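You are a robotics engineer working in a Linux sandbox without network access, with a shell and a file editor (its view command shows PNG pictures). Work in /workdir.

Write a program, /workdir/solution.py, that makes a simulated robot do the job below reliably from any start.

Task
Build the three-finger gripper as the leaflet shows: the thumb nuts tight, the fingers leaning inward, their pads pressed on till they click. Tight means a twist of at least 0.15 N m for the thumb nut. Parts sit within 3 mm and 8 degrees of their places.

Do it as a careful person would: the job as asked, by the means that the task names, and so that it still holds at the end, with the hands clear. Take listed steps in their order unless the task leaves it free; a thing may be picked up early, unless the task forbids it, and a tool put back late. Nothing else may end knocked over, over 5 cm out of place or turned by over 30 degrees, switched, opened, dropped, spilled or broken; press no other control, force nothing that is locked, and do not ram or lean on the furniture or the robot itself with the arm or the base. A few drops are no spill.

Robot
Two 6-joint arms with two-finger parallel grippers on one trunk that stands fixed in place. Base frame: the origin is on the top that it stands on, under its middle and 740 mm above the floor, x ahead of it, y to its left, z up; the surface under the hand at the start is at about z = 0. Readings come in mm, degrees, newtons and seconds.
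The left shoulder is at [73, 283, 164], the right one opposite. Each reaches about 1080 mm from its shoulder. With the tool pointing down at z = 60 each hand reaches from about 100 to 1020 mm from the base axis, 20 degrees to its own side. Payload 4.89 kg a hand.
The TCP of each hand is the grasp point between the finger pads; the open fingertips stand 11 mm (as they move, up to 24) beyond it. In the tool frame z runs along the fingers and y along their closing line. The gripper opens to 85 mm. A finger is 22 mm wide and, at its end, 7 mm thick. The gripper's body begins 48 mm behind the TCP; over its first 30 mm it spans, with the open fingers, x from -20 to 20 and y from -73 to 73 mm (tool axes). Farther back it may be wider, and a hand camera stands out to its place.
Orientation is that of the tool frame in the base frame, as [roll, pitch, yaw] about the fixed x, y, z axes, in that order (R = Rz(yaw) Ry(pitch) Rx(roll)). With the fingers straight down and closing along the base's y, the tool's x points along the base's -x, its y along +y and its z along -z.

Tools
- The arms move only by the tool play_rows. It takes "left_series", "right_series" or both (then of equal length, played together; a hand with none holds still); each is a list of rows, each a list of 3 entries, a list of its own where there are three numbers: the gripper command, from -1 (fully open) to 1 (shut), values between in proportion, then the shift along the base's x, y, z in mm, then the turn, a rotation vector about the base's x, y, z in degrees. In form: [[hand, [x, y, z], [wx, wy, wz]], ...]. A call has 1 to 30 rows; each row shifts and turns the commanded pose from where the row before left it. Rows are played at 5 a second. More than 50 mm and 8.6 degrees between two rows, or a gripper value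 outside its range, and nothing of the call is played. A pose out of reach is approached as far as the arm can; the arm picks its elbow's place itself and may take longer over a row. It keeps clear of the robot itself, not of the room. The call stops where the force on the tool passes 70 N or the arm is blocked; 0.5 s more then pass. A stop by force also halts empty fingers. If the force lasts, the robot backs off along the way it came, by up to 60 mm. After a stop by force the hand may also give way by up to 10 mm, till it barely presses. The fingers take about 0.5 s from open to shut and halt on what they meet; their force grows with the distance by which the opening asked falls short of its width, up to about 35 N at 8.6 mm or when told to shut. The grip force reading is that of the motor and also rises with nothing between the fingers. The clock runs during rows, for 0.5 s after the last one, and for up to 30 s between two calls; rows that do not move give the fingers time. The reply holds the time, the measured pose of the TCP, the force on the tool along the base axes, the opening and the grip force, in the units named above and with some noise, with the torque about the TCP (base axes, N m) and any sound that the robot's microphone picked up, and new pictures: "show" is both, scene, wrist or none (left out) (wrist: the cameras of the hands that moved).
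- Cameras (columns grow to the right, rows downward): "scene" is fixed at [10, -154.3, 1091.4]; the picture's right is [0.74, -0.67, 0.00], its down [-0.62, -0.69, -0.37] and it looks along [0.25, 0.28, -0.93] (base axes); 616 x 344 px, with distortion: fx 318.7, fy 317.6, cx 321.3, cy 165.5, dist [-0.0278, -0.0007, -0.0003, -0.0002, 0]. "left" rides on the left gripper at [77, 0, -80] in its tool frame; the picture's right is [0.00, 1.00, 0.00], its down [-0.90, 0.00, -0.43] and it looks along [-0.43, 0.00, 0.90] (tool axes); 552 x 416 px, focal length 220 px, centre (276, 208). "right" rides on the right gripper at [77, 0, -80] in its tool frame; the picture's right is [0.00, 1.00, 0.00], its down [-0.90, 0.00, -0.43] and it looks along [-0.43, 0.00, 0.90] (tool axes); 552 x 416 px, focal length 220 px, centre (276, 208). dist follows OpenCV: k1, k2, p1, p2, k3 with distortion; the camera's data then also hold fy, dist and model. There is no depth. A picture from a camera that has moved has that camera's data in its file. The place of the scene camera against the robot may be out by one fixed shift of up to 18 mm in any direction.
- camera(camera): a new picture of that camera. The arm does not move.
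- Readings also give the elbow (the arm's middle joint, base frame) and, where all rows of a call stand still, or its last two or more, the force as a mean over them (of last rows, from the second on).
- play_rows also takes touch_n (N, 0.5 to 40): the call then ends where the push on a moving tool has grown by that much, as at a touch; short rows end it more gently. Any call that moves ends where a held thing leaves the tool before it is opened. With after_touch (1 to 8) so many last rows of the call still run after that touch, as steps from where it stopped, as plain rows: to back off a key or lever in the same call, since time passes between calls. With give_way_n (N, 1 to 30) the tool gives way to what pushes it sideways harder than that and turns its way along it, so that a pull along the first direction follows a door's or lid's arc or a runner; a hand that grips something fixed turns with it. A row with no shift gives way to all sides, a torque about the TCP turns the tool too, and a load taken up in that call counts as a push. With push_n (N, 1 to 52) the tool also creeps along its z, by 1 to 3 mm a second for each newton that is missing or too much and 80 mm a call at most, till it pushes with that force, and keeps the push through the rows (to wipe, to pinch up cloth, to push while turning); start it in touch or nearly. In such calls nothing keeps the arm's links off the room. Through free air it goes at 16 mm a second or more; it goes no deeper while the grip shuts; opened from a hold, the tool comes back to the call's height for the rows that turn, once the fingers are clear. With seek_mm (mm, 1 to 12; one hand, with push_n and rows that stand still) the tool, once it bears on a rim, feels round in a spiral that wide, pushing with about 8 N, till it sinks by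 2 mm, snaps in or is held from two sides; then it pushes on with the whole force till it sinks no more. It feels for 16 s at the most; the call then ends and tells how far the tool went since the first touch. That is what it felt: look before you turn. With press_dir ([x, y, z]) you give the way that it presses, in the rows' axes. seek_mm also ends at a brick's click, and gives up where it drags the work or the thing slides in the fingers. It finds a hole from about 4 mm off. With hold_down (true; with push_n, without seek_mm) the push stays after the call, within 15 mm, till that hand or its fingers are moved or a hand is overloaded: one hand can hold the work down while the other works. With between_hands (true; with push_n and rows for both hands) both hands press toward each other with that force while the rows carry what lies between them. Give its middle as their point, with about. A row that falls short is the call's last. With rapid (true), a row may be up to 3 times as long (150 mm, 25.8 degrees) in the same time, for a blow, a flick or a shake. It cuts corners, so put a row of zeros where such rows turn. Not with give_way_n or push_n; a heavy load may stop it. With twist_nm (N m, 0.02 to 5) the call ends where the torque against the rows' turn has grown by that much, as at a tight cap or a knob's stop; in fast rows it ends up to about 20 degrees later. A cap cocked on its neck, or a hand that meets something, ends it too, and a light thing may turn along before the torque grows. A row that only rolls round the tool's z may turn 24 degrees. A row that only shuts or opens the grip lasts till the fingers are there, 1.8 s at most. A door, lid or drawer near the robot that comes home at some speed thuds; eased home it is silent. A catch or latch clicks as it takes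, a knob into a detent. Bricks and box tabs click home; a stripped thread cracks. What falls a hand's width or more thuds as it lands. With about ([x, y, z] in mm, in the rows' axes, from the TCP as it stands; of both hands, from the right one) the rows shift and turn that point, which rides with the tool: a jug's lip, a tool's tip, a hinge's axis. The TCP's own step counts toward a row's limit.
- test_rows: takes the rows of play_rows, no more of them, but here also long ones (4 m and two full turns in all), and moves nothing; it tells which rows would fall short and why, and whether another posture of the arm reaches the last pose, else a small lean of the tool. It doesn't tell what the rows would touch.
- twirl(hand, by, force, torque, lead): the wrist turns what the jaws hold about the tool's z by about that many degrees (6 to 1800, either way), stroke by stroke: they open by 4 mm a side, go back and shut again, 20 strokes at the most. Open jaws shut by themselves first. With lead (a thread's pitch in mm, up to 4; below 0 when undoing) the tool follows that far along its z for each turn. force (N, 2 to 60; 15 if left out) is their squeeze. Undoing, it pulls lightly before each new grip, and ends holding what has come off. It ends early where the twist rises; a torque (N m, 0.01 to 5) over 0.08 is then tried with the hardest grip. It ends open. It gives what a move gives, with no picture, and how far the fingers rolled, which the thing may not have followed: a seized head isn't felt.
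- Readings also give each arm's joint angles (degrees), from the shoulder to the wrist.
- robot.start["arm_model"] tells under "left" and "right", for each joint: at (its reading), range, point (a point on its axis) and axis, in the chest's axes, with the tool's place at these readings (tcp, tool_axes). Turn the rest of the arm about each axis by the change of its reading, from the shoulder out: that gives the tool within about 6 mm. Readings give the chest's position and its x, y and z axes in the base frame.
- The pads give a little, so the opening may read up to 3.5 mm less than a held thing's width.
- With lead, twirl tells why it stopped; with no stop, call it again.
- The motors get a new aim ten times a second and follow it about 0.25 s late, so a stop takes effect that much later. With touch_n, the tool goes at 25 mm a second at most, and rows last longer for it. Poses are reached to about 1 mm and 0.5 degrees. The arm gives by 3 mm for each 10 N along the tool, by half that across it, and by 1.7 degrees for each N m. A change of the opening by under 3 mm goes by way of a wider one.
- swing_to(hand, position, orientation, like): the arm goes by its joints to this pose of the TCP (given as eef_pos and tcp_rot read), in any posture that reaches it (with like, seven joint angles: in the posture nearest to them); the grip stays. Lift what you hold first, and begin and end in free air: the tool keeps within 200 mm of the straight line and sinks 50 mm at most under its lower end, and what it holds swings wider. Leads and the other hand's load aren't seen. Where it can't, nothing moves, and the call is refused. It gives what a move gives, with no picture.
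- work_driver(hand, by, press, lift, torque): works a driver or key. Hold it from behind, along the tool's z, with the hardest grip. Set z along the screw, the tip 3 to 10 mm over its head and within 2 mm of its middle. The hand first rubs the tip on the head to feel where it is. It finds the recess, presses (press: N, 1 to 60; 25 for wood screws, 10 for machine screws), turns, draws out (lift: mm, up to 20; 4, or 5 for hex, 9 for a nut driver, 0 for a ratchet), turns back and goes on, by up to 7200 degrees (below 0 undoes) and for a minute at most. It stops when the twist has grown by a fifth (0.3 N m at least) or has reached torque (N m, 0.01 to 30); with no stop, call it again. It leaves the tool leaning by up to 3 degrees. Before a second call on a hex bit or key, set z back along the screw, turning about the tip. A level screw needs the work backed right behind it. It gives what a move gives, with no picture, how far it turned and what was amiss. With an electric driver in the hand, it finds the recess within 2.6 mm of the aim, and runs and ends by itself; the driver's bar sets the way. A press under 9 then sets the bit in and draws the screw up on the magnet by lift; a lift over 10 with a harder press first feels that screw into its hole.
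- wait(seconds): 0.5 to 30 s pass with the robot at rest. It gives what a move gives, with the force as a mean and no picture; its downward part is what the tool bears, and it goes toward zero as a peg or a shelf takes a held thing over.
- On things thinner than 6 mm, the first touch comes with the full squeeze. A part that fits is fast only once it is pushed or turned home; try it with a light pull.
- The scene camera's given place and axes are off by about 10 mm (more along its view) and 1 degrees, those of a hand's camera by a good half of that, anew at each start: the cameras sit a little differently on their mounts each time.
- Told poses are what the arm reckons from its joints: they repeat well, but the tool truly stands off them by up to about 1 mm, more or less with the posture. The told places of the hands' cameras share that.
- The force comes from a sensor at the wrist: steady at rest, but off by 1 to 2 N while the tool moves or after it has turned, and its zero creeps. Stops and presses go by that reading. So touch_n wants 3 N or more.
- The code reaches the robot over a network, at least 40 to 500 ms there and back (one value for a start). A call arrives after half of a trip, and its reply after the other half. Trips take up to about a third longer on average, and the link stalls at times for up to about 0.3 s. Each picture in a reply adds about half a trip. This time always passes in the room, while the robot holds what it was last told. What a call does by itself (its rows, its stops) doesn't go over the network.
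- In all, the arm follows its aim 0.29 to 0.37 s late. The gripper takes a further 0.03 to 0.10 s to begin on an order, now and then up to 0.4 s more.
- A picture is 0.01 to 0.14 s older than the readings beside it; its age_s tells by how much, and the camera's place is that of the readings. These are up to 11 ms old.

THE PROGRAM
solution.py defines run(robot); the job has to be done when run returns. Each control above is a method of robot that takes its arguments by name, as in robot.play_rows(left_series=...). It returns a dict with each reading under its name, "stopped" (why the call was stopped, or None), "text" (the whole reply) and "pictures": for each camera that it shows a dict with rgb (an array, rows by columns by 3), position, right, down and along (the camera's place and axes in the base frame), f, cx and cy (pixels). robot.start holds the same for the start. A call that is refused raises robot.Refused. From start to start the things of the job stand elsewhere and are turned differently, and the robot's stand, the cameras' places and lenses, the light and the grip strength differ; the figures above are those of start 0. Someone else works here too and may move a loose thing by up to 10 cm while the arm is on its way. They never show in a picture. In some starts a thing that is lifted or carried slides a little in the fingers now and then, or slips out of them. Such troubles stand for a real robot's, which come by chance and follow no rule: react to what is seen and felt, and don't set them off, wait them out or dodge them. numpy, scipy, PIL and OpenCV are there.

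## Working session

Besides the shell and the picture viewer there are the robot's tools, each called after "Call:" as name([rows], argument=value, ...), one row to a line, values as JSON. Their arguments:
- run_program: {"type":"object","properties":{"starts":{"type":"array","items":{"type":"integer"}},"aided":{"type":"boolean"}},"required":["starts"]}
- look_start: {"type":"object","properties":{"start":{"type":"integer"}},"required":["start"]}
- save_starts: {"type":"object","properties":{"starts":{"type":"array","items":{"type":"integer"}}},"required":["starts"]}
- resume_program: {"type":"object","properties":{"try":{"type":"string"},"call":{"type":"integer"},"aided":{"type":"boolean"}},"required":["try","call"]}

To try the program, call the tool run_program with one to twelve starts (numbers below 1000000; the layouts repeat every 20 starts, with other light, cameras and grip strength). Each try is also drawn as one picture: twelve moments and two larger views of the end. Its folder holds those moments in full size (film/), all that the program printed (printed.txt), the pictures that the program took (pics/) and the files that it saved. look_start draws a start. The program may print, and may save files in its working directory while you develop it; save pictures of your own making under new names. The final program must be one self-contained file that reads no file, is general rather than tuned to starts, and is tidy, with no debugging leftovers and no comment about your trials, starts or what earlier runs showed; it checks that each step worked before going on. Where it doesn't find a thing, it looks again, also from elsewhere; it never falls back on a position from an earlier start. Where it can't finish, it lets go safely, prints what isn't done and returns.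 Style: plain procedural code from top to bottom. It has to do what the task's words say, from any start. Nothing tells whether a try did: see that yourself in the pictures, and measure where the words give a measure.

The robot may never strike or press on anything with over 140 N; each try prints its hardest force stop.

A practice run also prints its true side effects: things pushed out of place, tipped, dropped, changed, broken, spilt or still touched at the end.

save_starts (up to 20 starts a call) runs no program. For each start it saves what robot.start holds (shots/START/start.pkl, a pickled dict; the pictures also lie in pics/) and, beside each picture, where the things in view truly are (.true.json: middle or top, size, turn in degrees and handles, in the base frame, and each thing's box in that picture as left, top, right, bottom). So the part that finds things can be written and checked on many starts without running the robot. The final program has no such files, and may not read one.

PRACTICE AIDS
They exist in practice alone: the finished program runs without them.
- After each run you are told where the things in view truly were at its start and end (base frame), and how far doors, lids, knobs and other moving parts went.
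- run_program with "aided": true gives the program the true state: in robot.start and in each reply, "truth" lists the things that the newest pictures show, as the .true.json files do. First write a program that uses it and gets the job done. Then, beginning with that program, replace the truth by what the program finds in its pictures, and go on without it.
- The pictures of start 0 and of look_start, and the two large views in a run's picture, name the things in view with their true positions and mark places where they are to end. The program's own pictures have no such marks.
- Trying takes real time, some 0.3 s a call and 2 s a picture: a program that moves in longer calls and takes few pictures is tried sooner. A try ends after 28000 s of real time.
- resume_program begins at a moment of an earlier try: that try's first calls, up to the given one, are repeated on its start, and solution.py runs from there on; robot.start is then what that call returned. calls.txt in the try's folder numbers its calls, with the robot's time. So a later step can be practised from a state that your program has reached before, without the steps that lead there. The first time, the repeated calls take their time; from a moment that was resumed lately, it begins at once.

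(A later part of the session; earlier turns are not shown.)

```bash
cd /workdir && cat src/70_build.py
```

```text
# ---------------------------------------------------------------- putting it together

STEPS = ([('liner', shift(z=12)), ('piston', shift(z=12)), ('cone', shift(z=40))]
         + [('jaw', turn(z=a) @ shift(34.4, 0, 40)) for a in SLOTS] + [('plate', shift(z=52))]
         + [('nut', turn(z=a) @ shift(44, 0, 57)) for a in STUDS]
         + [('finger', turn(z=a) @ shift(44, 0, 58.5) @ turn(z=180)) for a in SLOTS]
         + [('pad', turn(z=a) @ shift(30, 0, 101.5)) for a in SLOTS])
# How far over its seat a part first meets the others.
ENTRY = {'liner': 40, 'piston': 40, 'cone': 25, 'jaw': 12, 'plate': 20, 'nut': 12, 'finger': 14, 'pad': 9}
BEARER = {'cone': 'piston', 'finger': 'jaw', 'pad': 'finger'}     # these have some play in their own seats
PROBES = [np.eye(4)] * 2 + [turn(z=137 * i) @ shift(0.6 + 0.1 * i) @ turn(z=(i % 3 - 1) * 0.8 - 137 * i)
                            for i in range(12)]
TIGHT = 0.2     # N m


def take_aim(job, views):
    """The tool's pose that brings the held part onto its seat, from a new view and the earlier ones."""
    hand, kind = job['hand'], job['kind']
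    views.append(look(hand))
    held = held_pose(job, views[-1])
    if not follow_housing(views[-1:]):
        find_housing_again(hand)
        raise Trouble('the housing was not where it had been')
    seat = HOUSING @ job['seat']
    if kind in BEARER:
        parts = sorted(assembly(), key=lambda part: (part[0] != BEARER[kind], apart(part[1], seat)))
        slack, fits = (1, 1, 0, *[kind == 'pad'] * 2, 1), []
        for crept in [shift(*by * unit((HOUSING - seat)[:2, 3])) for by in (0, 1.7, 3.4)]:
            motion, share = fit([(BEARER[kind], crept @ parts[0][1])], views, slack, others=parts[1:])
            fits.append((share - 0.005 * len(fits), (motion @ crept @ seat - seat)[:2, 3].tolist()))
        seat = shift(*np.clip(max(fits)[1], -5, 5)) @ seat
    return seat @ inverse(held) @ views[-1]['tool']


def clicked():
    return any(word in sound for sound in HEARD for word in ('snap', 'click'))


def lower(job, place):
    """Lowers the held part by touch, feeling for the way in if need be; tells whether it went in."""
    hand, kind = job['hand'], job['kind']
    goal = backed(place, SHORT.get(kind, 0))
    beyond = backed(goal, 0 if kind == 'liner' else -4)
    settle(hand, backed(place, ENTRY[kind] + 3))
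    play(hand, [beyond], stride=2.5, touch_n=4)
    log('    INSERT', kind, vec(inverse(goal) @ tool(hand)))
    check_hold(job)
    if kind == 'pad':
        for force in (12, 25):
            if not clicked() and tool(hand)[2, 3] < goal[2, 3] + 6:
                play(hand, [backed(goal, -12)], stride=2, touch_n=force)
        return clicked()
    for press in ({}, dict(seek_mm=2.5), dict(seek_mm=2.5)):
        height = tool(hand)[2, 3]
        if height < goal[2, 3] + 2.5:
            break
        play(hand, [AIM[hand]], push_n=10 if press else 7, **press)
        AIM[hand] = tool(hand)
        log('    SEEK', kind, vec(inverse(goal) @ tool(hand)))
        if press and tool(hand)[2, 3] > height - 3:
            break
        if goal[2, 3] + 1 < tool(hand)[2, 3] < height - 3:
            play(hand, [shift(z=beyond[2, 3] - AIM[hand][2, 3]) @ AIM[hand]], stride=2.5, touch_n=4)
            log('    SEEK', kind, vec(inverse(goal) @ tool(hand)))
    return abs(tool(hand)[2, 3] - goal[2, 3] + 1) < 3.5


def insert(job):
    hand, kind = job['hand'], job['kind']
    TRIED.append(HOUSING @ job['seat'] @ job['grip'])
    travel(hand, backed(TRIED[-1], ENTRY[kind] + 40), LOAD.get(kind, 32))
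    views = []
    place = take_aim(job, views)
    HEARD.clear()
    for probe in PROBES[:None if kind == 'pad' else 6]:
        move(hand, [backed(place, ENTRY[kind] + 12)])
        place = take_aim(job, views) @ probe
        if lower(job, place):
            return
        views = []
        move(hand, [backed(AIM[hand], 5)])
    raise Trouble(f'the {kind} would not go in')


def press_home(job):
    """Lets the liner slide down the bore and follows it as far as the fingertips can."""
    hand, span = job['hand'], 20
    home = shift(*apply(HOUSING, [0, 0, 48 + tip_reach(span)])) @ turn(z=heading(AIM[hand] @ DOWN)) @ DOWN
    set_gap(hand, job['width'] + 7)
    move(hand, [backed(AIM[hand], 15), backed(home, 24)], stride=20)
    set_gap(hand, span)
    down = any(play(hand, [home], stride=3, touch_n=force) or miss(hand, home) < 2 for force in (6, 20))
    log('    PRESS', vec(inverse(home) @ tool(hand)))
    move(hand, [backed(home, 24)], stride=20)
    if not down:
        raise Trouble('the liner would not go down')


def spread(job):
    """Jaws and fingers creep inward within their play; this eases them back to their places."""
    outward = unit((HOUSING @ job['seat'] - HOUSING)[:2, 3])
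    before = tool(job['hand'])  # log(
    play(job['hand'], [shift(*3.5 * outward) @ AIM[job['hand']]], stride=0.7, touch_n=12)
    log('    SPREAD', job['kind'], round((tool(job['hand']) - before)[:2, 3] @ outward, 1), NOW['stopped'])


def rolled(hand, pose, roll):
    """The way from the hand's aim to an upright pose's place with the wrist at that roll."""
    by = posture(hand, AIM[hand])[2] - roll
    start = shift(*pose[:3, 3]) @ turn(z=heading(AIM[hand] @ DOWN)) @ DOWN
    return [start @ turn(z=by * share) for share in (0.5, 1)]


def tighten(job):
    """Runs the nut down its stud stroke by stroke, until it bears the twist that counts as tight."""
    hand, width = job['hand'], job['width']
    seated, cloud = HOUSING @ job['seat'] @ grip_pose(HOLDS['nut'][0], 0), obstacles(hand)
    cloud = cloud[distance(cloud, HOUSING[:3, 3]) > 60]
    ends = []
    for side in (1, -1):
        roll = posture(hand, AIM[hand])[2]
        while side * roll < 115:
            way = rolled(hand, seated, roll + 20 * side)
            if clearance(way[-1], width + 7, cloud) < 5 or not in_reach(hand, way):
                break
            roll += 20 * side
        ends.append(roll)
    first, last = ends
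    turned = posture(hand, AIM[hand])[2] - last
    play(hand, rolled(hand, backed(AIM[hand], -1), last), swing=23, twist_nm=0.35)
    for _ in range(int(4500 / max(first - last, 60))):
        pose = backed(seated, max(0, SHORT['nut'] - turned / 360 - 1))
        set_gap(hand, width + 7)
        move(hand, rolled(hand, pose, first), swing=23)
        down = turned > 360 * SHORT['nut']
        if set_gap(hand, 0 if down else width - 4) < width - 2:
            raise Trouble('the nut came off its stud')
        if down:
            play(hand, rolled(hand, pose, first - 45), swing=4, twist_nm=TIGHT)
            if 'torque' in (NOW['stopped'] or ''):
                play(hand, rolled(hand, pose, max(last, posture(hand, AIM[hand])[2] - 35)), swing=4, twist_nm=0.5)
                return
        play(hand, rolled(hand, backed(pose, -0.5), last), swing=23, twist_nm=0.35)
        turned += first - posture(hand, AIM[hand])[2] + 40 * bool(NOW['stopped'])
    raise Trouble('the nut would not come tight')


def check_seat(job):
    """Lets go of the fitted part and makes sure by eye that it sits in its place."""
    hand, kind = job['hand'], job['kind']
    let_go(hand)
    for height in (0, 170, 200):
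        views = look_around(hand, HOUSING[:3, 3], height, 2) if height else [look(hand)]
        if not follow_housing(views):
            find_housing_again(hand)
        seat = HOUSING @ job['seat']
        motion, share = fit([(kind, seat)], views, ON_TABLE, others=assembly())
        log('    SEATED', kind, round(apart(motion @ seat, seat), 2), round(share, 2))
        if share > 0.45 - height / 1500 and apart(motion @ seat, seat) < (5 if kind in ('jaw', 'finger', 'pad') else 3):
            return
    raise Trouble(f'the {kind} is not in its seat')


def search(hand, point):
    """Looks anew at what lies about a place on the table."""
    views = look_around(hand, point, 190, 2)
    LOOSE[:] = [thing for thing in LOOSE if distance(centre_of(thing), point) > 140 or not views]
    LOOSE.extend(detect(views, list(HOLDS), point, 250, LOOSE + fixed_things()))
    log('  SEARCH', *[f"{t['kind']} {vec(t['pose']).round()} {t['score']:.2f};" for t in LOOSE if distance(centre_of(t), point) < 250])


def at_hand(kind):
    return [thing for thing in LOOSE if thing['kind'] == kind and thing['score'] > 0.5]


def missing(kind):
    return len(at_hand(kind)) < sum(other == kind for other, _ in STEPS[len(BUILT) - 1:])


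def search_work(kind, seat):
    """Looks for a part on the work; tells whether it is in its seat and needs nothing more."""
    hand = hands_for(HOUSING)[0]
    top = max(apply(pose, creases(other)[:, :3])[:, 2].max() for other, pose in BUILT)
    views = look_around(hand, HOUSING[:3, 3], max(140, top + 45))
    if not views or not follow_housing(views, 0.33):
        return False
    seat = HOUSING @ seat
    thing = find_stray(kind, seat, views)
    off = shift(*-middle(kind)) @ inverse(seat) @ thing['pose'] @ shift(*middle(kind))
    log('  STRAY', kind, [v['id'] for v in views], vec(inverse(HOUSING) @ thing['pose']).round(), round(thing['score'], 2))
    if thing['score'] < 0.36:
        return False
    thing['score'] += 0.2
    if (math.hypot(*off[:2, 3]) < 5 and off[2, 3] < SHORT.get(kind, 0) + 2.5
            and lean(off) < (15 if kind in SHORT else 7) and abs(wrap(heading(off), PERIOD.get(kind, 1))) < 7):
        if kind not in SHORT:
            return True
        thing = dict(kind=kind, pose=seat @ shift(z=SHORT[kind]), score=2.0, entered=True)
    LOOSE.append(thing)
    return False


def look_further(kind):
    """Looks the table over ever more closely for parts of a kind, pausing after each close look."""
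    yield
    for height, swing in ((0, 0), (250, 0), (210, 40), (210, -40)):
        if height:
            list_parts(survey(height, swing))
        checked = []
        for thing in sorted(LOOSE, key=belief, reverse=True):
            alike = thing['kind'] == kind or belief(thing) < 0.65 and PAINT[thing['kind']][0] == PAINT[kind][0]
            if alike and all(distance(centre_of(thing), place) > 100 for place in checked):
                checked.append(centre_of(thing))
                search(hands_for(thing['pose'])[0], centre_of(thing))
                yield


def choose(kind, seat):
    """A loose part of that kind and a plan for it; one that lies on the work comes first."""
    for _ in look_further(kind):
        for thing in sorted(at_hand(kind), key=lambda thing: -belief(thing) - ('astray' in thing)
                            + sum(apart(old, thing['pose']) < 50 for old in TRIED) / 10):
            job = plan_fitting(thing, seat) or plan_shifting(thing)
            if job:
                log('  JOB', kind, job['hand'], 'seat' in job, vec(thing['pose']).round(), posture(job['hand'], thing['pose'] @ job['grip']).round(), 'lean', round(lean(thing['pose'])), round(lean(job['rest'])), 'w', job['width'], job['opening'])
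                return thing, job
    return None, None


def recover(thing, job, seat):
    """Frees the hand and finds out where the part now is; tells whether that is its seat."""
    hand, kind = job['hand'], job['kind']
    if holds(job):
        move(hand, [backed(AIM[hand], 30 * ('seat' in job))])
        set_down(job)
        return False
    point = tool(hand)[:3, 3] * [1, 1, 0]
    let_go(hand)
    if any(other is thing for other in LOOSE):
        return False
    search(hand, point)
    return missing(kind) and distance(point, HOUSING[:3, 3]) < 220 and search_work(kind, seat)


def install(kind, seat):
    """Fetches a part of that kind and fits it, beginning anew after each mishap."""
    TRIED.clear()
    thing = job = None
    for _ in range(20):
        try:
            if job and recover(thing, job, seat):
                return
            thing, job = choose(kind, seat)
            if not job:
                break
            if 'seat' not in job:
                pick_up(thing, job)
                continue
            if 'entered' in thing:
                GAP[job['hand']] = job['opening']
                approach(thing, job)
                move(job['hand'], [thing['pose'] @ job['grip']], touch_n=6)
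            else:
                pick_up(thing, job)
                insert(job)
            if kind == 'liner':
                press_home(job)
            elif kind == 'nut':
                tighten(job)
            elif kind in ('finger', 'pad'):
                spread(job)
            check_seat(job)
            return
        except Trouble as trouble:
            print(f'Trying again: {trouble}.')
    raise Trouble(f'no {kind} could be fitted')


def build():
    for kind, seat in STEPS[len(BUILT) - 1:]:
        install(kind, seat)
        BUILT.append((kind, seat))


def clear_hands():
    """Lowers what a hand may still hold until it rests, lets go, and parks the hands."""
    for hand in sorted(SIDE, key=lambda hand: AIM[hand][2, 3]):
        if NOW[hand + '_grip_width'] > GAP[hand] + 3:
            play(hand, [shift(z=-AIM[hand][2, 3]) @ AIM[hand]], stride=5, touch_n=4)
        let_go(hand)
        play(hand, route(hand, AIM[hand], PARKED[hand]))


def run(robot):
    NOW.update(robot.start, robot=robot)
    try:
        for hand in SIDE:
            AIM[hand], GAP[hand], MOUNT[hand] = tool(hand), 85, np.eye(4)
            play(hand, [shift(z=HIGH - AIM[hand][2, 3]) @ AIM[hand]])
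        find_kit()
        if draw_housing_out():
            find_kit()
        build()
    except Trouble as trouble:
        print(f'Not done: {trouble}. Still to be fitted:', ', '.join(kind for kind, _ in STEPS[len(BUILT) - 1:]))
    clear_hands()
```

```bash
cd /workdir && cat src/30_colour.py; cat dev/t20.py dev/off.py dev/debug.py dev/mk.py
```

```text
# ---------------------------------------------------------------- finding parts on the table

TABLE, GREY, DULL, BLACK, BRASS, ORANGE, BLUE, HIDDEN = range(8)
# Per kind: its colour, and the one that shade, gloss or blur may turn that into.
PAINT = {'housing': (GREY, BLACK), 'air connection': (GREY, BLACK), 'piston': (GREY, BLACK), 'finger': (GREY, HIDDEN),
         'cone': (BLACK, GREY), 'jaw': (BLACK, GREY), 'liner': (BRASS, BLACK),
         'nut': (BRASS, BLACK), 'pad': (ORANGE, BRASS), 'plate': (BLUE, BLACK)}
ON_TABLE = (4, 4, 0, 0, 0, 8)
END_FOR_END = shift(z=17.8) @ turn(x=180)   # turns a nut or a pad over


def against_table(view):
    """Per pixel: brightness, redness and blueness (logarithmic) less those of the table nearby."""
    logs = np.log(cv2.GaussianBlur(view['rgb'].astype(np.float32), (0, 0), 0.7) + 12)
    tint = np.dstack([logs[..., 1], logs[..., 0] - logs[..., 1], logs[..., 2] - logs[..., 1]])
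    coarse = cv2.resize(tint, None, fx=0.25, fy=0.25, interpolation=cv2.INTER_AREA)
    free = cv2.resize(view['free'], coarse.shape[1::-1], interpolation=cv2.INTER_NEAREST) > 0
    light, red, blue = coarse.transpose(2, 0, 1)
    green = free & (red < -0.08) & (red + blue < -0.18) & (abs(red - blue) < 0.35) & (light > 3.9)
    table = np.median(coarse[green if green.any() else free], axis=0) + 0 * coarse
    for spread, margin in ((25, 0.11), (14, 0.07), (8, 0.05)):
        off = coarse - table
        plain = (free & (np.hypot(off[..., 1], off[..., 2]) < margin) & (abs(off[..., 0]) < 5 * margin))
        plain = plain.astype(np.float32)
        table += (cv2.GaussianBlur(off * plain[..., None], (0, 0), spread)
                  / (cv2.GaussianBlur(plain, (0, 0), spread)[..., None] + 0.02))
    return tint - cv2.resize(table, tint.shape[1::-1])


def sort_colours(view):
    light, red, blue = against_table(view).transpose(2, 0, 1)
    colours = np.full(light.shape, TABLE, np.uint8)
    colours[0.83 * red + 0.55 * blue > 0.11] = GREY
    colours[(colours == GREY) & (light < -0.15)] = DULL
    colours[light + 0.6 * np.clip(red - blue, -0.05, 0.1) < -0.56] = BLACK
    colours[(blue < -0.1) & (red - blue > 0.22)] = BRASS
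    colours[red > 0.48] = ORANGE
    colours[(blue > 0.15) & (blue - red > 0.33)] = BLUE
    colours[view['free'] == 0] = HIDDEN
    return colours


def colours_for(view, paint):
    """Dull grey is bare metal in the shade, or else the gloss on blackened steel."""
    return np.where(view['colours'] == DULL, np.uint8(BLACK if paint == BLACK else GREY), view['colours'])


def overlap(view, kind, pose, search=0):
    """Lays the shape's shadow picture over the colours, shifted by up to search mm.

    Gives the pose that matches best, and how many pixels speak for and against it.
    """
    points, normals = skin(kind)
    points, normals = apply(pose, points), normals @ pose[:3, :3].T
    eye = camera(view)
    depth = (points - eye[:3, 3]) @ eye[:3, 2]
    rays = unit(points - eye[:3, 3])
    mirrored = rays[:, 2] - 2 * (rays * normals).sum(1) * normals[:, 2]
    paint, shade = PAINT[kind]
    shows_paint = (mirrored > 0.2) | (paint != GREY)    # bare metal may mirror the table
    per_mm = view['f'] / max(depth.min(), 30)
    cell = max(1.0, 1.4 * grain(kind) * per_mm)
    rim, wander = max(3, round((16 if paint == BLACK else 7) * per_mm / cell)), round(search * per_mm / cell)
    cells = np.round(project(view, points) / cell).astype(int)
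    corner = cells.min(0) - rim
    columns, rows = (cells - corner).T
    zones = np.zeros((rows.max() + rim + 1, columns.max() + rim + 1), np.uint8)
    order = np.argsort(-depth)
    zones[rows[order], columns[order]] = 1 + shows_paint[order]
    gap = cv2.distanceTransform((zones == 0).astype(np.uint8), cv2.DIST_L2, 3)
    grid = np.indices(np.add(zones.shape, 2 * wander)).transpose(1, 2, 0)[..., ::-1]
    colours = cv2.remap(colours_for(view, paint), ((grid + corner - wander) * cell).astype(np.float32), None,
                        cv2.INTER_NEAREST, borderValue=HIDDEN)

    def count(weights, zone):
        return cv2.matchTemplate(weights.astype(np.float32), zone.astype(np.float32), cv2.TM_CCORR)

    wrong = ((colours != paint) & (colours != HIDDEN)) * np.where(colours == shade, 0.3, 1)
    pro = count(colours == paint, zones > 0)
    contra = count(wrong, zones == 2) + count(colours == paint, (gap > 1.5) & (gap <= rim))
    contra += count((colours != paint) & (colours != HIDDEN) & (colours != TABLE), 0.3 * (zones == 1))
    best = np.unravel_index((pro / (pro + contra + 5)).argmax(), pro.shape)
    centre = points[shows_paint].mean(0) if shows_paint.any() else points.mean(0)
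    there = on_plane(view, project(view, centre) + cell * (np.array(best[::-1]) - wander), centre[2])
    return shift(*(there - centre)) @ pose, float(pro[best]), float(contra[best])


def view_worth(view, point):
    """How well a view shows a place; 0 where it does not."""
    ring = point + 14 * np.array([[1, 0, 0], [-1, 0, 0], [0, 1, 0], [0, -1, 0], [0, 0, 1.5]])
    ray = camera(view)[:3, 3] - point
    if not sample(view['free'], project(view, ring)[None], cv2.INTER_NEAREST).all():
        return 0.0
    return 100 * ray[2] ** 2 / np.linalg.norm(ray) ** 3


def best_views(views, point):
    rated = sorted(((view_worth(view, point), i) for i, view in enumerate(views)), reverse=True)
    return [views[i] for worth, i in rated[:3] if worth > 0.35 * rated[0][0]]


def judge(kind, pose, views, reaches=(4, 2.5, 1.5)):
    """Refines a supposed part in the views; gives it with a score up to 1."""
    motion, share = fit([(kind, pose)], views, ON_TABLE, reaches)
    pro, contra = np.sum([overlap(view, kind, motion @ pose)[1:] for view in views], axis=0)
    return dict(kind=kind, pose=motion @ pose, score=math.sqrt(share) * pro / (pro + contra + 5))


def socket_misplaced(pose, views):
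    """Whether the views show the dark socket of a pad at the end that is taken to be plain."""
    ring, votes = np.array([apply(turn(z=angle), [1, 0, 0]) for angle in range(0, 360, 30)]), 0
    for view in views:
        facing = unit(apply(inverse(pose), camera(view)[:3, 3]))[2]
        end = pose @ END_FOR_END if facing > 0 else pose
        inner, outer = sample(view['tone'], project(view, apply(end, [1.5 * ring, 5.8 * ring])))[..., 0].mean(1)
        votes += (0.82 - inner / (outer + 1)) * facing ** 3
    return votes > 0.004


def set_right_way_up(thing, views, close=False):
    """Pads and nuts look much alike either way up. Tells whether the thing's pose had to be turned over."""
    kind, pose = thing['kind'], thing['pose']
    wrong = kind == 'pad' and socket_misplaced(pose, views)
    if kind == 'nut' and close and abs(pose[2, 2]) > 0.99:
        this, other = [belief(judge(kind, way, views, (8, 6, 4, 2.5, 1.5))) for way in (pose, pose @ END_FOR_END)]
        wrong = this - other < 0.08 * pose[2, 2]
    if wrong:
        thing['pose'] = pose @ END_FOR_END
    return wrong


def blobs(view):
    """Patches of a part's colour and size that lie on the table."""
    found = []
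    for paint in (GREY, BLACK, BRASS, ORANGE, BLUE):
        mask = (colours_for(view, paint) == paint).astype(np.uint8)
        mask = cv2.morphologyEx(mask, cv2.MORPH_OPEN, np.ones((2, 2) if paint == BRASS else (3, 3)))
        number, labels, boxes, centres = cv2.connectedComponentsWithStats(mask)
        for i in range(1, number):
            x, y, width, height, pixels = boxes[i]
            point = on_plane(view, centres[i], 15)
            area = pixels * (apply(inverse(camera(view)), point)[2] / view['f']) ** 2
            window = np.s_[max(0, y - 5):y + height + 5, max(0, x - 5):x + width + 5]
            gap = cv2.distanceTransform((labels[window] != i).astype(np.uint8), cv2.DIST_L2, 3)
            around = view['colours'][window][(gap > 2) & (gap <= 5)]
            worth = view_worth(view, point)
            if pixels >= 16 and 90 < area < 30000 and worth > 0.09 and np.mean(around == TABLE) > 0.35:
                found.append(dict(view=view, paint=paint, pixel=centres[i], point=point, area=area,
                                  worth=worth))
    return found


def identify(blob, views, kinds, ways, count):
    """The part that explains a blob best; ways picks from its resting poses, each tried at count yaws."""
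    view, views, guesses = blob['view'], best_views(views, blob['point']), []
    for kind in kinds:
        least, most = {'housing': (4500, 30000), 'plate': (1500, 9000)}.get(kind, (0, 3500))
        if PAINT[kind][0] != blob['paint']:
            continue
        for rest in rests(kind)[ways] if least < blob['area'] < most else ():
            x, y, _ = on_plane(view, blob['pixel'], 0.7 * apply(rest, creases(kind)[:, :3])[:, 2].max())
            period = 1 if kind in ROUND and abs(rest[2, 2]) > 0.99 else PERIOD.get(kind, 360)
            tries = [overlap(view, kind, shift(x, y) @ turn(z=yaw) @ rest, 12)
                     for yaw in range(0, period, 15 if period == 360 else 10)]
            tries = sorted(((pro / (pro + contra + 5), pose) for pose, pro, contra in tries),
                           key=lambda entry: -entry[0])
            guesses += [(match, kind, pose) for match, pose in tries[:12 if kind == 'housing' else count]]
    bar = max([0.3] + [match - 0.22 for match, _, _ in guesses])
    things = [judge(kind, pose, views) for match, kind, pose in guesses if match > bar]
    return sorted(things, key=belief)[-1:]


def belief(thing):
    return thing['score']


def covers(thing, blob):
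    pixels = project(blob['view'], apply(thing['pose'], creases(thing['kind'])[:, :3]))
    hull = cv2.convexHull(pixels.astype(np.float32))
    return cv2.pointPolygonTest(hull, tuple(map(float, blob['pixel'])), True) > -2


def centre_of(thing):
    return apply(thing['pose'], middle(thing['kind']))


def detect(views, kinds=PARTS, near=None, radius=0, known=()):
    """The parts that the views show besides the known ones, if asked only those near a place.

    Over the whole table, parts are taken to stand upright unless they clearly do not.
    """
    sure, doubt, count = (0.72, 0.08, 2) if near is None else (0.87, 0.005, 10)
    things = []
    for blob in sorted((blob for view in views for blob in blobs(view)),
                       key=lambda blob: -blob['worth'] - (blob['area'] > 4500)):
        if near is not None and np.linalg.norm((blob['point'] - near)[:2]) > radius:
            continue
        if any(covers(thing, blob) for thing in [*known, *things] if thing['score'] > 0.55):
            continue
        guesses = identify(blob, views, kinds, slice(1), 5)
        if not guesses or belief(guesses[0]) < sure:
            fallen = identify(blob, views, kinds, slice(1, None), count)
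            guesses += [dict(thing, score=belief(thing) - doubt) for thing in fallen]
        things += [thing for thing in guesses if belief(thing) > 0.36]
    kept = []
    for thing in sorted(things, key=lambda thing: -belief(thing) - (thing['kind'] == 'housing')):
        if all(np.linalg.norm((centre_of(thing) - centre_of(other))[:2])
               > {'housing': 62, 'plate': 36, 'air connection': 22}.get(other['kind'], 17) for other in [*known, *kept]):
            set_right_way_up(thing, best_views(views, centre_of(thing)) if near is not None else [])
            kept.append(thing)
    return kept


from vw import *
state('025_start24','end')
for h in SIDE: AIM[h]=PARKED[h]
print([(t['kind'],vec(t['pose'])[:2].round().tolist(),round(t['score'],2)) for t in LOOSE])
t=[t for t in LOOSE if t['kind']=='finger' and t['pose'][0,3]>500][0]
for play,least in ((16,2),(6,2)):
  for rest in better_rests('finger',t['pose'],-35):
    ch=list(shifting_grips('finger',t['pose'],rest,play))
    for h in ['left']:
        cloud=obstacles(h,t)
        print(play,turn_of(rest),h,len(ch),sorted([(round(clearance(p,o,cloud)),round(clearance(backed(p),85,cloud)),bool(handy(h,p)),round(lowest(p,o),1).item(),j['width']) for p,o,c,j in ch])[-2:])
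S=np.vstack(STRANGE);S=S[(abs(S[:,1]-40)<3)&(S[:,0]>400)];print([(z,S[S[:,2]==z,0].min().item()) for z in range(5,290,40)])
# offline helpers
import glob,json,pickle,sys,time
sys.path.insert(0,'/workdir/dev')
from mont import mont
for _f in sorted(glob.glob('/workdir/src/*.py')): exec(compile(open(_f).read(),_f,'exec'))
np.set_printoptions(precision=2,suppress=True,linewidth=200)
def true_pose(t):
    n=t['name'].split()[-1]; P=shift(t['centre'][0],t['centre'][1],t['foot_top_z'][0])@turn(z=t['yaw'])
    return n,P@{'housing':shift(-16.3,1.8)@turn(z=-30),'plate':shift(0,-9.7)@turn(z=-30),'jaw':turn(z=-90),'finger':turn(z=90)@shift(-5.5)}.get(n,np.eye(4))
def load(d):
    s=pickle.load(open(f'/workdir/runs/{d}/shots.pkl','rb'));V=[]
    for p in s:
        T=np.eye(4);T[:3,3],T[:3,:3]=p['pose']
        v=make_view(p['hand'],p,T,85);v['tag']=p['tag'];v['thing']=p.get('thing');V.append(v)
    T=[true_pose(t) for t in json.load(open(f'/workdir/runs/{d}/T.json'))]
    return V,[t for t in T if t[0] in SHAPES]
def overlay(v,items,size=300,r=None,c=None):
    us=[project(v,apply(P,outline(k,apply(inverse(P),camera(v)[:3,3]))[:,:3])) for k,P in items]
    u=np.vstack(us) if us else np.zeros((0,2))
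    if c is None: c=(u.min(0)+u.max(0))/2
    r=r or (u.max(0)-u.min(0)).max()/2+10;sc=size/2/r
    M=np.array([[sc,0,size/2-sc*c[0]],[0,sc,size/2-sc*c[1]]])
    im=(255*(v['rgb']/255.)**.7).astype(np.uint8); m=in_sight(v); im[(m==0)&(cv2.dilate(m,np.ones((3,3)))>0)]=(255,255,0)
    im=cv2.warpAffine(im,M,(size,size),flags=cv2.INTER_CUBIC)
    for a in u: cv2.circle(im,tuple(np.round(M@[*a,1]).astype(int).tolist()),1 if size>250 else 0,(255,0,0),-1)
    return im
def vec(M): return np.r_[M[:3,3],turn_of(M)]
STARTS=[0,3,5,7,9,11,12,18]
class _Fake:
    class Refused(Exception): pass
    def test_rows(s,**k): return dict(text='every row is in reach')
def log(*a): print(*a)
def state(d,tag):
    st=pickle.load(open(f'/workdir/runs/{d}/states.pkl','rb'))[tag]
    for k in ('LOOSE','BUILT','STRANGE','BARE','HOUSING'): globals()[k][:]=st[k]
    for k in ('NOW','AIM','GAP','MOUNT'): globals()[k].update(st[k])
    NOW['robot']=_Fake()
def make_room(hand): pass


# ================================================================ development wrapper
import pickle as _pk, time as _tm, traceback as _tb, sys as _sys
np.set_printoptions(precision=2, suppress=True, linewidth=200)
_D = dict(n=0, views=[], log=None, t0=_tm.time())
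def vec(M): return np.r_[M[:3,3], turn_of(M)]
def log(*a):
    if _D['log'] is None: _D['log'] = open('log.txt', 'w')
    print(*a, file=_D['log'], flush=True)
def print(*a, _p=print, **k):
    _p(*a, **k)
    if 'file' not in k: log('PRINT', *a)
class _Robot:
    def __init__(s, r): s.r = r; s.start = r.start; s.Refused = r.Refused
    def __getattr__(s, name):
        def f(**kw):
            _D['n'] += 1
            r = getattr(s.r, name)(**kw)
            h = kw.get('hand') or kw.get('camera') or ('left' if 'left_series' in kw else 'right')
            o = {k: v for k, v in kw.items() if 'series' not in k and k != 'hand'}
            if name == 'test_rows':
                if 'every row' not in r['text']: log(f"  #{_D['n']} test {h}", r['text'][:170].replace('\n', ' '))
            elif 'show' in kw: log(f"  #{_D['n']} pic {len(_D['views'])} {h}")
            else:
                extra = [l for l in r['text'].split('\n') if not l.startswith(('left_', 'right_', 'time', 'chest', 'left joints', 'right joints')) and l.strip()]
                log(f"  #{_D['n']} t={r['time']} {name[:4]} {h} {len(kw.get(h + '_series', []))} {o or ''} p{r[h + '_eef_pos']} r{r[h + '_tcp_rot']} F{r[h + '_force']} T{r[h + '_wrist_torque']} w{r[h + '_grip_width']} f{r[h + '_grip_force']}", *[e.replace('the force on the tool changed by as much as was asked', 'TOUCH').split('; the commanded')[0] for e in extra])
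            return r
        return f
_look = look
def look(hand):
    v = _look(hand); v['id'] = len(_D['views'])
    _D['views'].append(dict({k: v[k] for k in ('hand', 'told', 'tool', 'opening', 'f', 'centre', 'id')}, png=cv2.imencode('.png', v['rgb'])[1], mount=MOUNT[hand], n=_D['n'], fits=[]))
    return v
_fit = fit
def fit(group, views, slack, *a, **k):
    m, s = _fit(group, views, slack, *a, **k)
    who = _sys._getframe(1).f_code.co_name
    if who == 'see_in_hand': _D['views'][views[0]['id']]['fits'].append([(kk, m @ p) for kk, p in group])
    elif who not in ('judge', 'find_stray'):
        fr = k.get('frame'); fr = shift(*group[0][1][:3, 3]) if fr is None else fr
        log('    fit', who, group[0][0], len(group), [v['id'] for v in views], vec(inverse(fr) @ m @ fr), round(s, 2))
        for v in views: _D['views'][v['id']]['fits'].append([(kk, m @ p) for kk, p in group])
    return m, s
_STATE = ('LOOSE', 'BUILT', 'HOUSING', 'STRANGE', 'BARE', 'MOUNT', 'AIM', 'GAP')
def checkpoint(tag):
    log('==== ', tag, 'call', _D['n'], 'wall', round(_tm.time() - _D['t0']))
    st = {k: globals()[k] for k in _STATE}; st['NOW'] = {k: v for k, v in NOW.items() if k not in ('robot', 'pictures', 'truth')}; st['n'] = _D['n']
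    _D.setdefault('states', {})[tag] = _pk.loads(_pk.dumps(st))
if 'install' in globals():
    _install = install
    def install(kind, *a):
        checkpoint(f'{len(BUILT)}{kind}')
        if len(BUILT) == 1:
            for h in SIDE: log(h, vec(MOUNT[h]), vec(HOUSING))
            for t in LOOSE: log('   ', t['kind'], vec(t['pose']), round(t['score'], 2))
        return _install(kind, *a)
_run = run
RESUME = None
def restore(robot):
    import base64, zlib
    st = _pk.loads(zlib.decompress(base64.b64decode(RESUME)))
    for k in _STATE:
        if isinstance(st[k], dict): globals()[k].update(st[k])
        else: globals()[k][:] = st[k]
    NOW.update(st['NOW'], robot=robot); _D['n'] = st['n']
def resumed(robot):
    restore(robot); build(); clear_hands()
def run(robot):
    try:
        (resumed if RESUME else _run)(_Robot(robot))
    except Exception:
        log(_tb.format_exc()); print(_tb.format_exc()[-150:])
    finally:
        checkpoint('end')
        _pk.dump(_D['views'], open('views.pkl', 'wb')); _pk.dump(_D['states'], open('states.pkl', 'wb'))
def print(*a, _p=print, **k):
    if 'file' not in k and str(a[0]).startswith('Trying'): log('PRINT', *a)
    else: _p(*a, **k)
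_find_stray = find_stray
def find_stray(kind, seat, views):
    t = _find_stray(kind, seat, views)
    for v in views:
        _D['views'][v['id']]['fits'].append([(kind, t['pose'])])
        _D['views'][v['id']]['stray'] = dict(kind=kind, seat=seat, ids=[w['id'] for w in views], H=HOUSING.copy(), B=list(BUILT), truth=NOW.get('truth'))
    return t
import sys,glob,pickle,zlib,base64
s='\n\n\n'.join(open(f).read().strip('\n') for f in sorted(glob.glob('/workdir/src/*.py')))+'\n'
a=sys.argv[1:]
if a!=['final']:
    s+=open('/workdir/dev/debug.py').read()
    ex=[x for x in a if x.endswith('.py')];a=[x for x in a if x not in ex]
    if a:
        st=pickle.load(open(f'/workdir/runs/{a[0]}/states.pkl','rb'))[a[1]]
        s+=f"RESUME = {base64.b64encode(zlib.compress(pickle.dumps(st)))!r}\n";print('resume at call',st['n'])
    for x in ex: s+=open('/workdir/dev/'+x).read()
open('/workdir/solution.py','w').write(s);compile(s,'s','exec')
```

```bash
cd /workdir && cat src/10_shapes.py src/20_fit.py; cat dev/ed.py
```

```text
"""Builds the three-finger gripper in the leaflet's order.

Lengths are in mm and angles in degrees. A pose is a 4 x 4 matrix. A part's own frame has
its origin in the middle of its foot and z up when it stands as it is fitted.
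"""
import functools
import math

import cv2
import numpy as np
from scipy import ndimage
from scipy.spatial.transform import Rotation


# ---------------------------------------------------------------- poses

def shift(x=0.0, y=0.0, z=0.0):
    pose = np.eye(4)
    pose[:3, 3] = x, y, z
    return pose


def turn(x=0.0, y=0.0, z=0.0):
    pose = np.eye(4)
    pose[:3, :3] = cv2.Rodrigues(np.radians([x, y, z]))[0]
    return pose


def turn_of(pose):
    return Rotation.from_matrix(pose[:3, :3]).as_rotvec(degrees=True)


def inverse(pose):
    return np.linalg.inv(pose)


def apply(pose, points):
    return np.asarray(points, float) @ pose[:3, :3].T + pose[:3, 3]


def unit(vectors):
    return vectors / (np.linalg.norm(vectors, axis=-1, keepdims=True) + 1e-12)


def wrap(angle, period=360):
    return (angle + period / 2) % period - period / 2


def heading(pose):
    return math.degrees(math.atan2(pose[1, 0], pose[0, 0]))


def lean(pose):
    return math.degrees(math.acos(np.clip(pose[2, 2], -1, 1)))


def apart(a, b):
    return math.hypot(a[0, 3] - b[0, 3], a[1, 3] - b[1, 3])


# ---------------------------------------------------------------- the kit

def rod(z0, z1, radius, top=None, x=0, angle=0, cut=False):
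    """An upright cylinder or cone."""
    return dict(round=True, z=(z0, z1), size=np.array([radius, top or radius], float),
                pose=turn(z=angle) @ shift(x), cut=cut)


def block(z0, z1, foot, top=None, angle=0, cut=False):
    """A block between two rectangles, each given as (least x, greatest x, half width)."""
    return dict(round=False, z=(z0, z1), size=np.array([foot, top or foot], float),
                pose=turn(z=angle), cut=cut)


STUDS = (0, 120, 240)
SLOTS = (60, 180, 300)
SHAPES = {
    'housing': [rod(0, 52, 56), rod(12, 52, 22.5, cut=True)]
    + [block(40, 52, (15, 52, 8.5), angle=a, cut=True) for a in SLOTS]
    + [rod(52, 69, 2.4, x=44, angle=a) for a in STUDS],
    'air connection': [block(0, 31, (53, 80, 19))],
    'liner': [rod(0, 27.7, 21.8), rod(0, 27.7, 18.6, cut=True)],
    'piston': [rod(0, 13.7, 18.2), rod(13.7, 28, 7.8), rod(28, 52, 4.9)],
    'cone': [rod(0, 2.7, 15.8), rod(2.7, 11.6, 15.8, 10), rod(11.6, 23.3, 10), rod(0, 23.3, 5.1, cut=True)],
    'jaw': [block(0, 11.7, (-16.6, 16.6, 7.8)), block(11.7, 31.6, (3.9, 15.3, 4.7))],
    'plate': [rod(0, 5, 33), rod(5, 18.8, 14.4)]
    + [block(0, 5, (20, 44, 10.5), angle=a) for a in STUDS]
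    + [rod(0, 5, 10.5, x=44, angle=a) for a in STUDS]
    + [rod(0, 5, 3.6, x=44, angle=a, cut=True) for a in STUDS] + [rod(0, 18.8, 11, cut=True)],
    'nut': [rod(0, 5.2, 6.6), rod(5.2, 17.8, 10.2), rod(0, 17.8, 2.8, cut=True)],
    'finger': [block(0, 17, (-10, 10, 9)), block(17, 23, (-10, 10, 7), (-10, 13.4, 7)),
               block(23, 36.6, (-10, 13.4, 7), (1.4, 21, 7)), block(36.6, 42.7, (1.4, 21, 7), (6.5, 21, 7)),
               rod(42.7, 51.3, 3.2, x=14)],
    'pad': [rod(0, 17.8, 8.3), rod(0, 10, 3.5, cut=True)],
}
PARTS = ('liner', 'piston', 'cone', 'jaw', 'plate', 'nut', 'finger', 'pad')
ROUND = ('liner', 'piston', 'cone', 'nut', 'pad')
PERIOD = {'housing': 120, 'plate': 120, 'jaw': 360, 'finger': 360}
# The turns about x or y after which a part can lie or lean other than upright.
FALLEN = {'housing': [], 'liner': [(0, 90)], 'piston': [(0, 90), (0, 109)], 'cone': [(0, 106), (0, 180)],
          'jaw': [(90, 0), (-90, 0), (0, 90), (0, -90), (0, -136)], 'plate': [(0, -50), (0, 180)],
          'nut': [(0, 90), (0, 53), (0, 180)], 'pad': [(0, 90), (0, 180)],
          'finger': [(94, 0), (-94, 0), (0, 74), (0, -90), (0, -121)]}


def inside(kind, points):
    solid = np.zeros(points.shape[:-1], bool)
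    for piece in SHAPES[kind]:
        z0, z1 = piece['z']
        level = (points[..., 2] >= z0) & (points[..., 2] <= z1)
        x, y, z = apply(inverse(piece['pose']), points[level]).T
        foot, top = piece['size']
        size = foot + np.multiply.outer((z - z0) / (z1 - z0), top - foot)
        if piece['round']:
            level[level] = np.hypot(x, y) <= size
        else:
            level[level] = (x >= size[:, 0]) & (x <= size[:, 1]) & (abs(y) <= size[:, 2])
        solid[level] = not piece['cut']
    return solid


def line(a, b):
    """Points along a straight edge, each followed by the edge's direction."""
    count = max(2, int(np.linalg.norm(b - a) / 1.3))
    points = a + np.outer((np.arange(count) + 0.5) / count, b - a)
    return np.hstack([points, np.tile(unit(b - a), (count, 1))])


def solid_share(kind, edge):
    """How much of a tiny ring round each edge point lies within the part."""
    across = unit(np.cross(edge[:, 3:], [0.31, 0.47, 0.83]))
    angles = np.arange(24)[:, None, None] * np.pi / 12
    ring = across * np.cos(angles) + np.cross(edge[:, 3:], across) * np.sin(angles)
    return inside(kind, edge[:, :3] + 0.15 * ring).mean(0)


@functools.cache
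def creases(kind):
    edges = []
    for piece in SHAPES[kind]:
        corners = []
        for z, size in zip(piece['z'], piece['size']):
            if piece['round']:
                a = np.linspace(0, 2 * np.pi, max(12, int(4.8 * size)), endpoint=False)
                circle = np.c_[size * np.cos(a), size * np.sin(a), z + 0 * a] + piece['pose'][:3, 3]
                edges.append(np.c_[circle, -np.sin(a), np.cos(a), 0 * a])
            else:
                x0, x1, y = size
                corners.append(apply(piece['pose'], [[x0, -y, z], [x1, -y, z], [x1, y, z], [x0, y, z]]))
                edges += [line(corners[-1][i - 1], corners[-1][i]) for i in range(4)]
        edges += [line(a, b) for a, b in zip(*corners)]
    edge = np.vstack(edges)
    share = solid_share(kind, edge)
    return edge[(share > 0.05) & (share < 0.95) & (abs(share - 0.5) > 0.05)]


def outline(kind, eye):
    """The edges that an eye at this place in the part's frame sees."""
    flanks = [np.empty((0, 6))]
    for piece in SHAPES[kind]:
        (z0, z1), (foot, top), axis = piece['z'], piece['size'], piece['pose'][:3, 3]
        if not piece['round'] or piece['cut']:
            continue
        x, y, z = eye - axis
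        graze = (foot + (top - foot) * (z - z0) / (z1 - z0)) / (math.hypot(x, y) + 1e-9)
        for side in (-1, 1) if abs(graze) < 1 else ():
            a = math.atan2(y, x) + side * math.acos(graze)
            out = np.array([math.cos(a), math.sin(a), 0])
            flanks.append(line(axis + foot * out + [0, 0, z0], axis + top * out + [0, 0, z1]))
    flank = np.vstack(flanks)
    edge = np.vstack([creases(kind), flank[solid_share(kind, flank) < 0.8]])
    steps = np.r_[0.6:6:0.8, 6:70:2][:, None, None]
    return edge[~inside(kind, edge[:, :3] + steps * unit(eye - edge[:, :3])).any(0)]


def grain(kind):
    return {'housing': 2.5, 'plate': 1.6}.get(kind, 1.0)


@functools.cache
def skin(kind):
    """Points all over the part's surface, and the outward normals there."""
    step = grain(kind)
    low, high = creases(kind)[:, :3].min(0), creases(kind)[:, :3].max(0)
    axes = [np.arange(a - 2.5 * step, b + 3 * step, step) for a, b in zip(low, high)]
    grid = np.stack(np.meshgrid(*axes, indexing='ij'), -1)
    solid = inside(kind, grid)
    surface = solid & ~ndimage.binary_erosion(solid, np.ones((3, 3, 3)))
    slope = np.stack(np.gradient(ndimage.gaussian_filter(solid.astype(float), 0.7)), -1)
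    return grid[surface], -unit(slope[surface])


@functools.cache
def middle(kind):
    """The centre of mass."""
    low, high = creases(kind)[:, :3].min(0), creases(kind)[:, :3].max(0)
    grid = np.stack(np.meshgrid(*np.linspace(low, high, 40).T), -1)
    return grid[inside(kind, grid)].mean(0) * [kind in ('jaw', 'finger'), 0, 1]


@functools.cache
def rests(kind):
    """The poses in which the part can lie on a table, its middle over the origin; upright first."""
    poses = []
    for about_x, about_y in [(0, 0), *FALLEN[kind]]:
        pose = turn(about_x, about_y) @ shift(*-middle(kind))
        poses.append(shift(z=-apply(pose, creases(kind)[:, :3])[:, 2].min()) @ pose)
    return poses
# ---------------------------------------------------------------- fitting shapes to pictures

MOUNT = {}      # per hand: how the camera truly sits against its told place


def make_view(hand, picture, tool, opening):
    told = np.eye(4)
    told[:3] = np.c_[picture['right'], picture['down'], picture['along'], picture['position']]
    rgb = np.asarray(picture['rgb'])
    view = dict(hand=hand, told=told, tool=tool, opening=opening, rgb=rgb, f=picture['f'],
                centre=np.array([picture['cx'], picture['cy']]) - 0.5,
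                tone=cv2.GaussianBlur(16 * np.sqrt(rgb.astype(np.float32)), (0, 0), 0.7))
    view['free'] = in_sight(view)
    view['colours'] = sort_colours(view)
    return view


def nudge(x):
    return shift(*x[:3]) @ turn(*x[3:6])


def camera(view):
    return view['told'] @ MOUNT[view['hand']]


def project(view, points, eye=None):
    local = apply(inverse(camera(view) if eye is None else eye), points)
    return local[..., :2] / np.maximum(local[..., 2:], 1) * view['f'] + view['centre']


def on_plane(view, pixels, z):
    eye = camera(view)
    flat = (np.asarray(pixels, float) - view['centre']) / view['f']
    rays = flat @ eye[:3, :2].T + eye[:3, 2]
    return eye[:3, 3] + rays * (z - eye[2, 3]) / np.minimum(rays[..., 2:], -0.05)


def tip_reach(opening):
    """How far the fingertips stand beyond the TCP."""
    return math.sqrt(57.5 ** 2 - (opening / 2 - 5.5) ** 2) - 33


def in_sight(view):
    """The pixels that the hand's own fingers do not cover."""
    mask = np.ones(view['rgb'].shape[:2], np.uint8)
    gap, tip = view['opening'] / 2 - 1, tip_reach(view['opening']) + 1.5
    for side in (-1, 1):
        for depth, inner, outer, z0, z1 in ((12, gap, gap + 17, tip, tip - 42),
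                                            (21, gap + 4, gap + 36, tip - 36, tip - 60),
                                            (22, 0, 76, -48, -60), (21, gap + 4, 76, tip - 50, -60)):
            corners = [[x, side * y, z] for x in (-depth, depth) for y in (inner, outer) for z in (z0, z1)]
            pixels = project(view, apply(view['tool'], corners))
            cv2.fillConvexPoly(mask, cv2.convexHull(np.round(pixels).astype(np.int32)), 0)
    mask[:3] = mask[-3:] = mask[:, :3] = mask[:, -3:] = 0
    return mask


def sample(image, pixels, how=cv2.INTER_LINEAR):
    return cv2.remap(image, pixels.astype(np.float32), None, how)


def find_edges(view, kind, pose, reach, others=()):
    """For each visible edge point of the shape: the picture's edge within reach pixels of it."""
    eye = camera(view)[:3, 3]
    edge = outline(kind, apply(inverse(pose), eye))
    points = apply(pose, edge[:, :3])
    pixels = project(view, points)
    seen = sample(view['free'], pixels[None], cv2.INTER_NEAREST)[0] > 0
    rays = points + np.r_[1.5:70:1.5][:, None, None] * unit(eye - points)
    for other, place in others:
        seen &= ~inside(other, apply(inverse(place), rays)).any(0)
    if seen.sum() < 8:
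        return None
    edge, pixels = edge[seen], pixels[seen]
    along = project(view, apply(pose, edge[:, :3] + 0.1 * edge[:, 3:])) - pixels
    length = np.linalg.norm(along, axis=1)
    along = unit(along)
    normal = along[:, ::-1] * [1, -1]
    steps = np.arange(-reach - 1, reach + 1.01, 0.5)
    across = pixels[:, None] + normal[:, None] * steps[:, None]
    profile = sum(sample(view['tone'], across + k * along[:, None], cv2.INTER_CUBIC) for k in (-1, 0, 1)) / 3
    slope = np.linalg.norm(profile[:, 2:] - profile[:, :-2], axis=2)
    before, here, after, steps = slope[:, :-2], slope[:, 1:-1], slope[:, 2:], steps[2:-2]
    peaks = here * (here >= before) * (here >= after)
    best = np.arange(len(edge)), (peaks * np.exp(-(steps / reach) ** 2)).argmax(1)
    bend = np.minimum(before[best] - 2 * here[best] + after[best], -1e-6)
    offset = steps[best[1]] + 0.25 * np.clip((before[best] - after[best]) / bend, -1, 1)
    return dict(view=view, points=points[seen], normal=normal, offset=offset,
                found=pixels + normal * offset[:, None], length=length / length.max(),
                strength=np.clip((peaks[best] - 2) / 12, 0, 1))


def fit(group, views, slack, reaches=(4, 3, 2, 1.5), frame=None, others=(), mount_slack=(0,) * 6):
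    """Moves a rigid group of (kind, pose) onto the edges in the views.

    slack tells how far it may well be off along and about the axes of frame; others may hide it.
    With mount_slack the seat of the camera is corrected too. Gives the motion and the share of
    the edges that were found.
    """
    frame = shift(*group[0][1][:3, 3]) if frame is None else frame
    scale = np.r_[slack, mount_slack]
    free, x = np.flatnonzero(scale), np.zeros(12)
    seats, motion = dict(MOUNT), np.eye(4)

    def misses(x):
        change = frame @ nudge(x[:6]) @ inverse(motion @ frame)
        return np.concatenate([
            ((project(m['view'], apply(change, m['points']),
                      m['view']['told'] @ seats[m['view']['hand']] @ nudge(x[6:]))
              - m['found']) * m['normal']).sum(1) for m in matches])

    for reach in reaches:
        moved = [(kind, motion @ pose) for kind, pose in group]
        matches = [find_edges(view, *member, reach, moved[:i] + moved[i + 1:] + list(others))
                   for view in views for i, member in enumerate(moved)]
        matches = [m for m in matches if m]
        if not matches:
            return motion, 0.0
        strength = np.concatenate([m['strength'] for m in matches])
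        length = np.concatenate([m['length'] for m in matches])
        miss = misses(x)
        slopes = np.array([misses(x + 1e-3 * np.eye(12)[i]) - miss for i in free]).T / 1e-3
        step = np.zeros(len(free))
        for _ in range(10):
            weight = strength * length / (1 + ((miss + slopes @ step) / (0.3 * reach)) ** 2)
            system = slopes.T @ (slopes * weight[:, None]) + np.diag(scale[free] ** -2.0)
            step = -np.linalg.solve(system, slopes.T @ (weight * miss) + x[free] / scale[free] ** 2)
        x[free] += step
        motion = frame @ nudge(x[:6]) @ inverse(frame)
        MOUNT[views[0]['hand']] = seats[views[0]['hand']] @ nudge(x[6:])
    close = np.exp(-((miss + slopes @ step) / 1.2) ** 2)
    return motion, float(np.average(close * np.minimum(2 * strength, 1), weights=length))


def sub(f,*pairs):
    import glob
    p=glob.glob(f'/workdir/src/{f}*')[0] if f[0].isdigit() else '/workdir/dev/'+f
    s=open(p).read()
    for a,b in zip(pairs[::2],pairs[1::2]):
        assert s.count(a)==1,(f,s.count(a),a)
        s=s.replace(a,b)
    open(p,'w').write(s)
def between(f,a,b,new):
    import glob
    p=glob.glob(f'/workdir/src/{f}*')[0];s=open(p).read();i=s.index(a);j=s.index(b,i) if b else len(s)
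    open(p,'w').write(s[:i]+new+s[j:])
```

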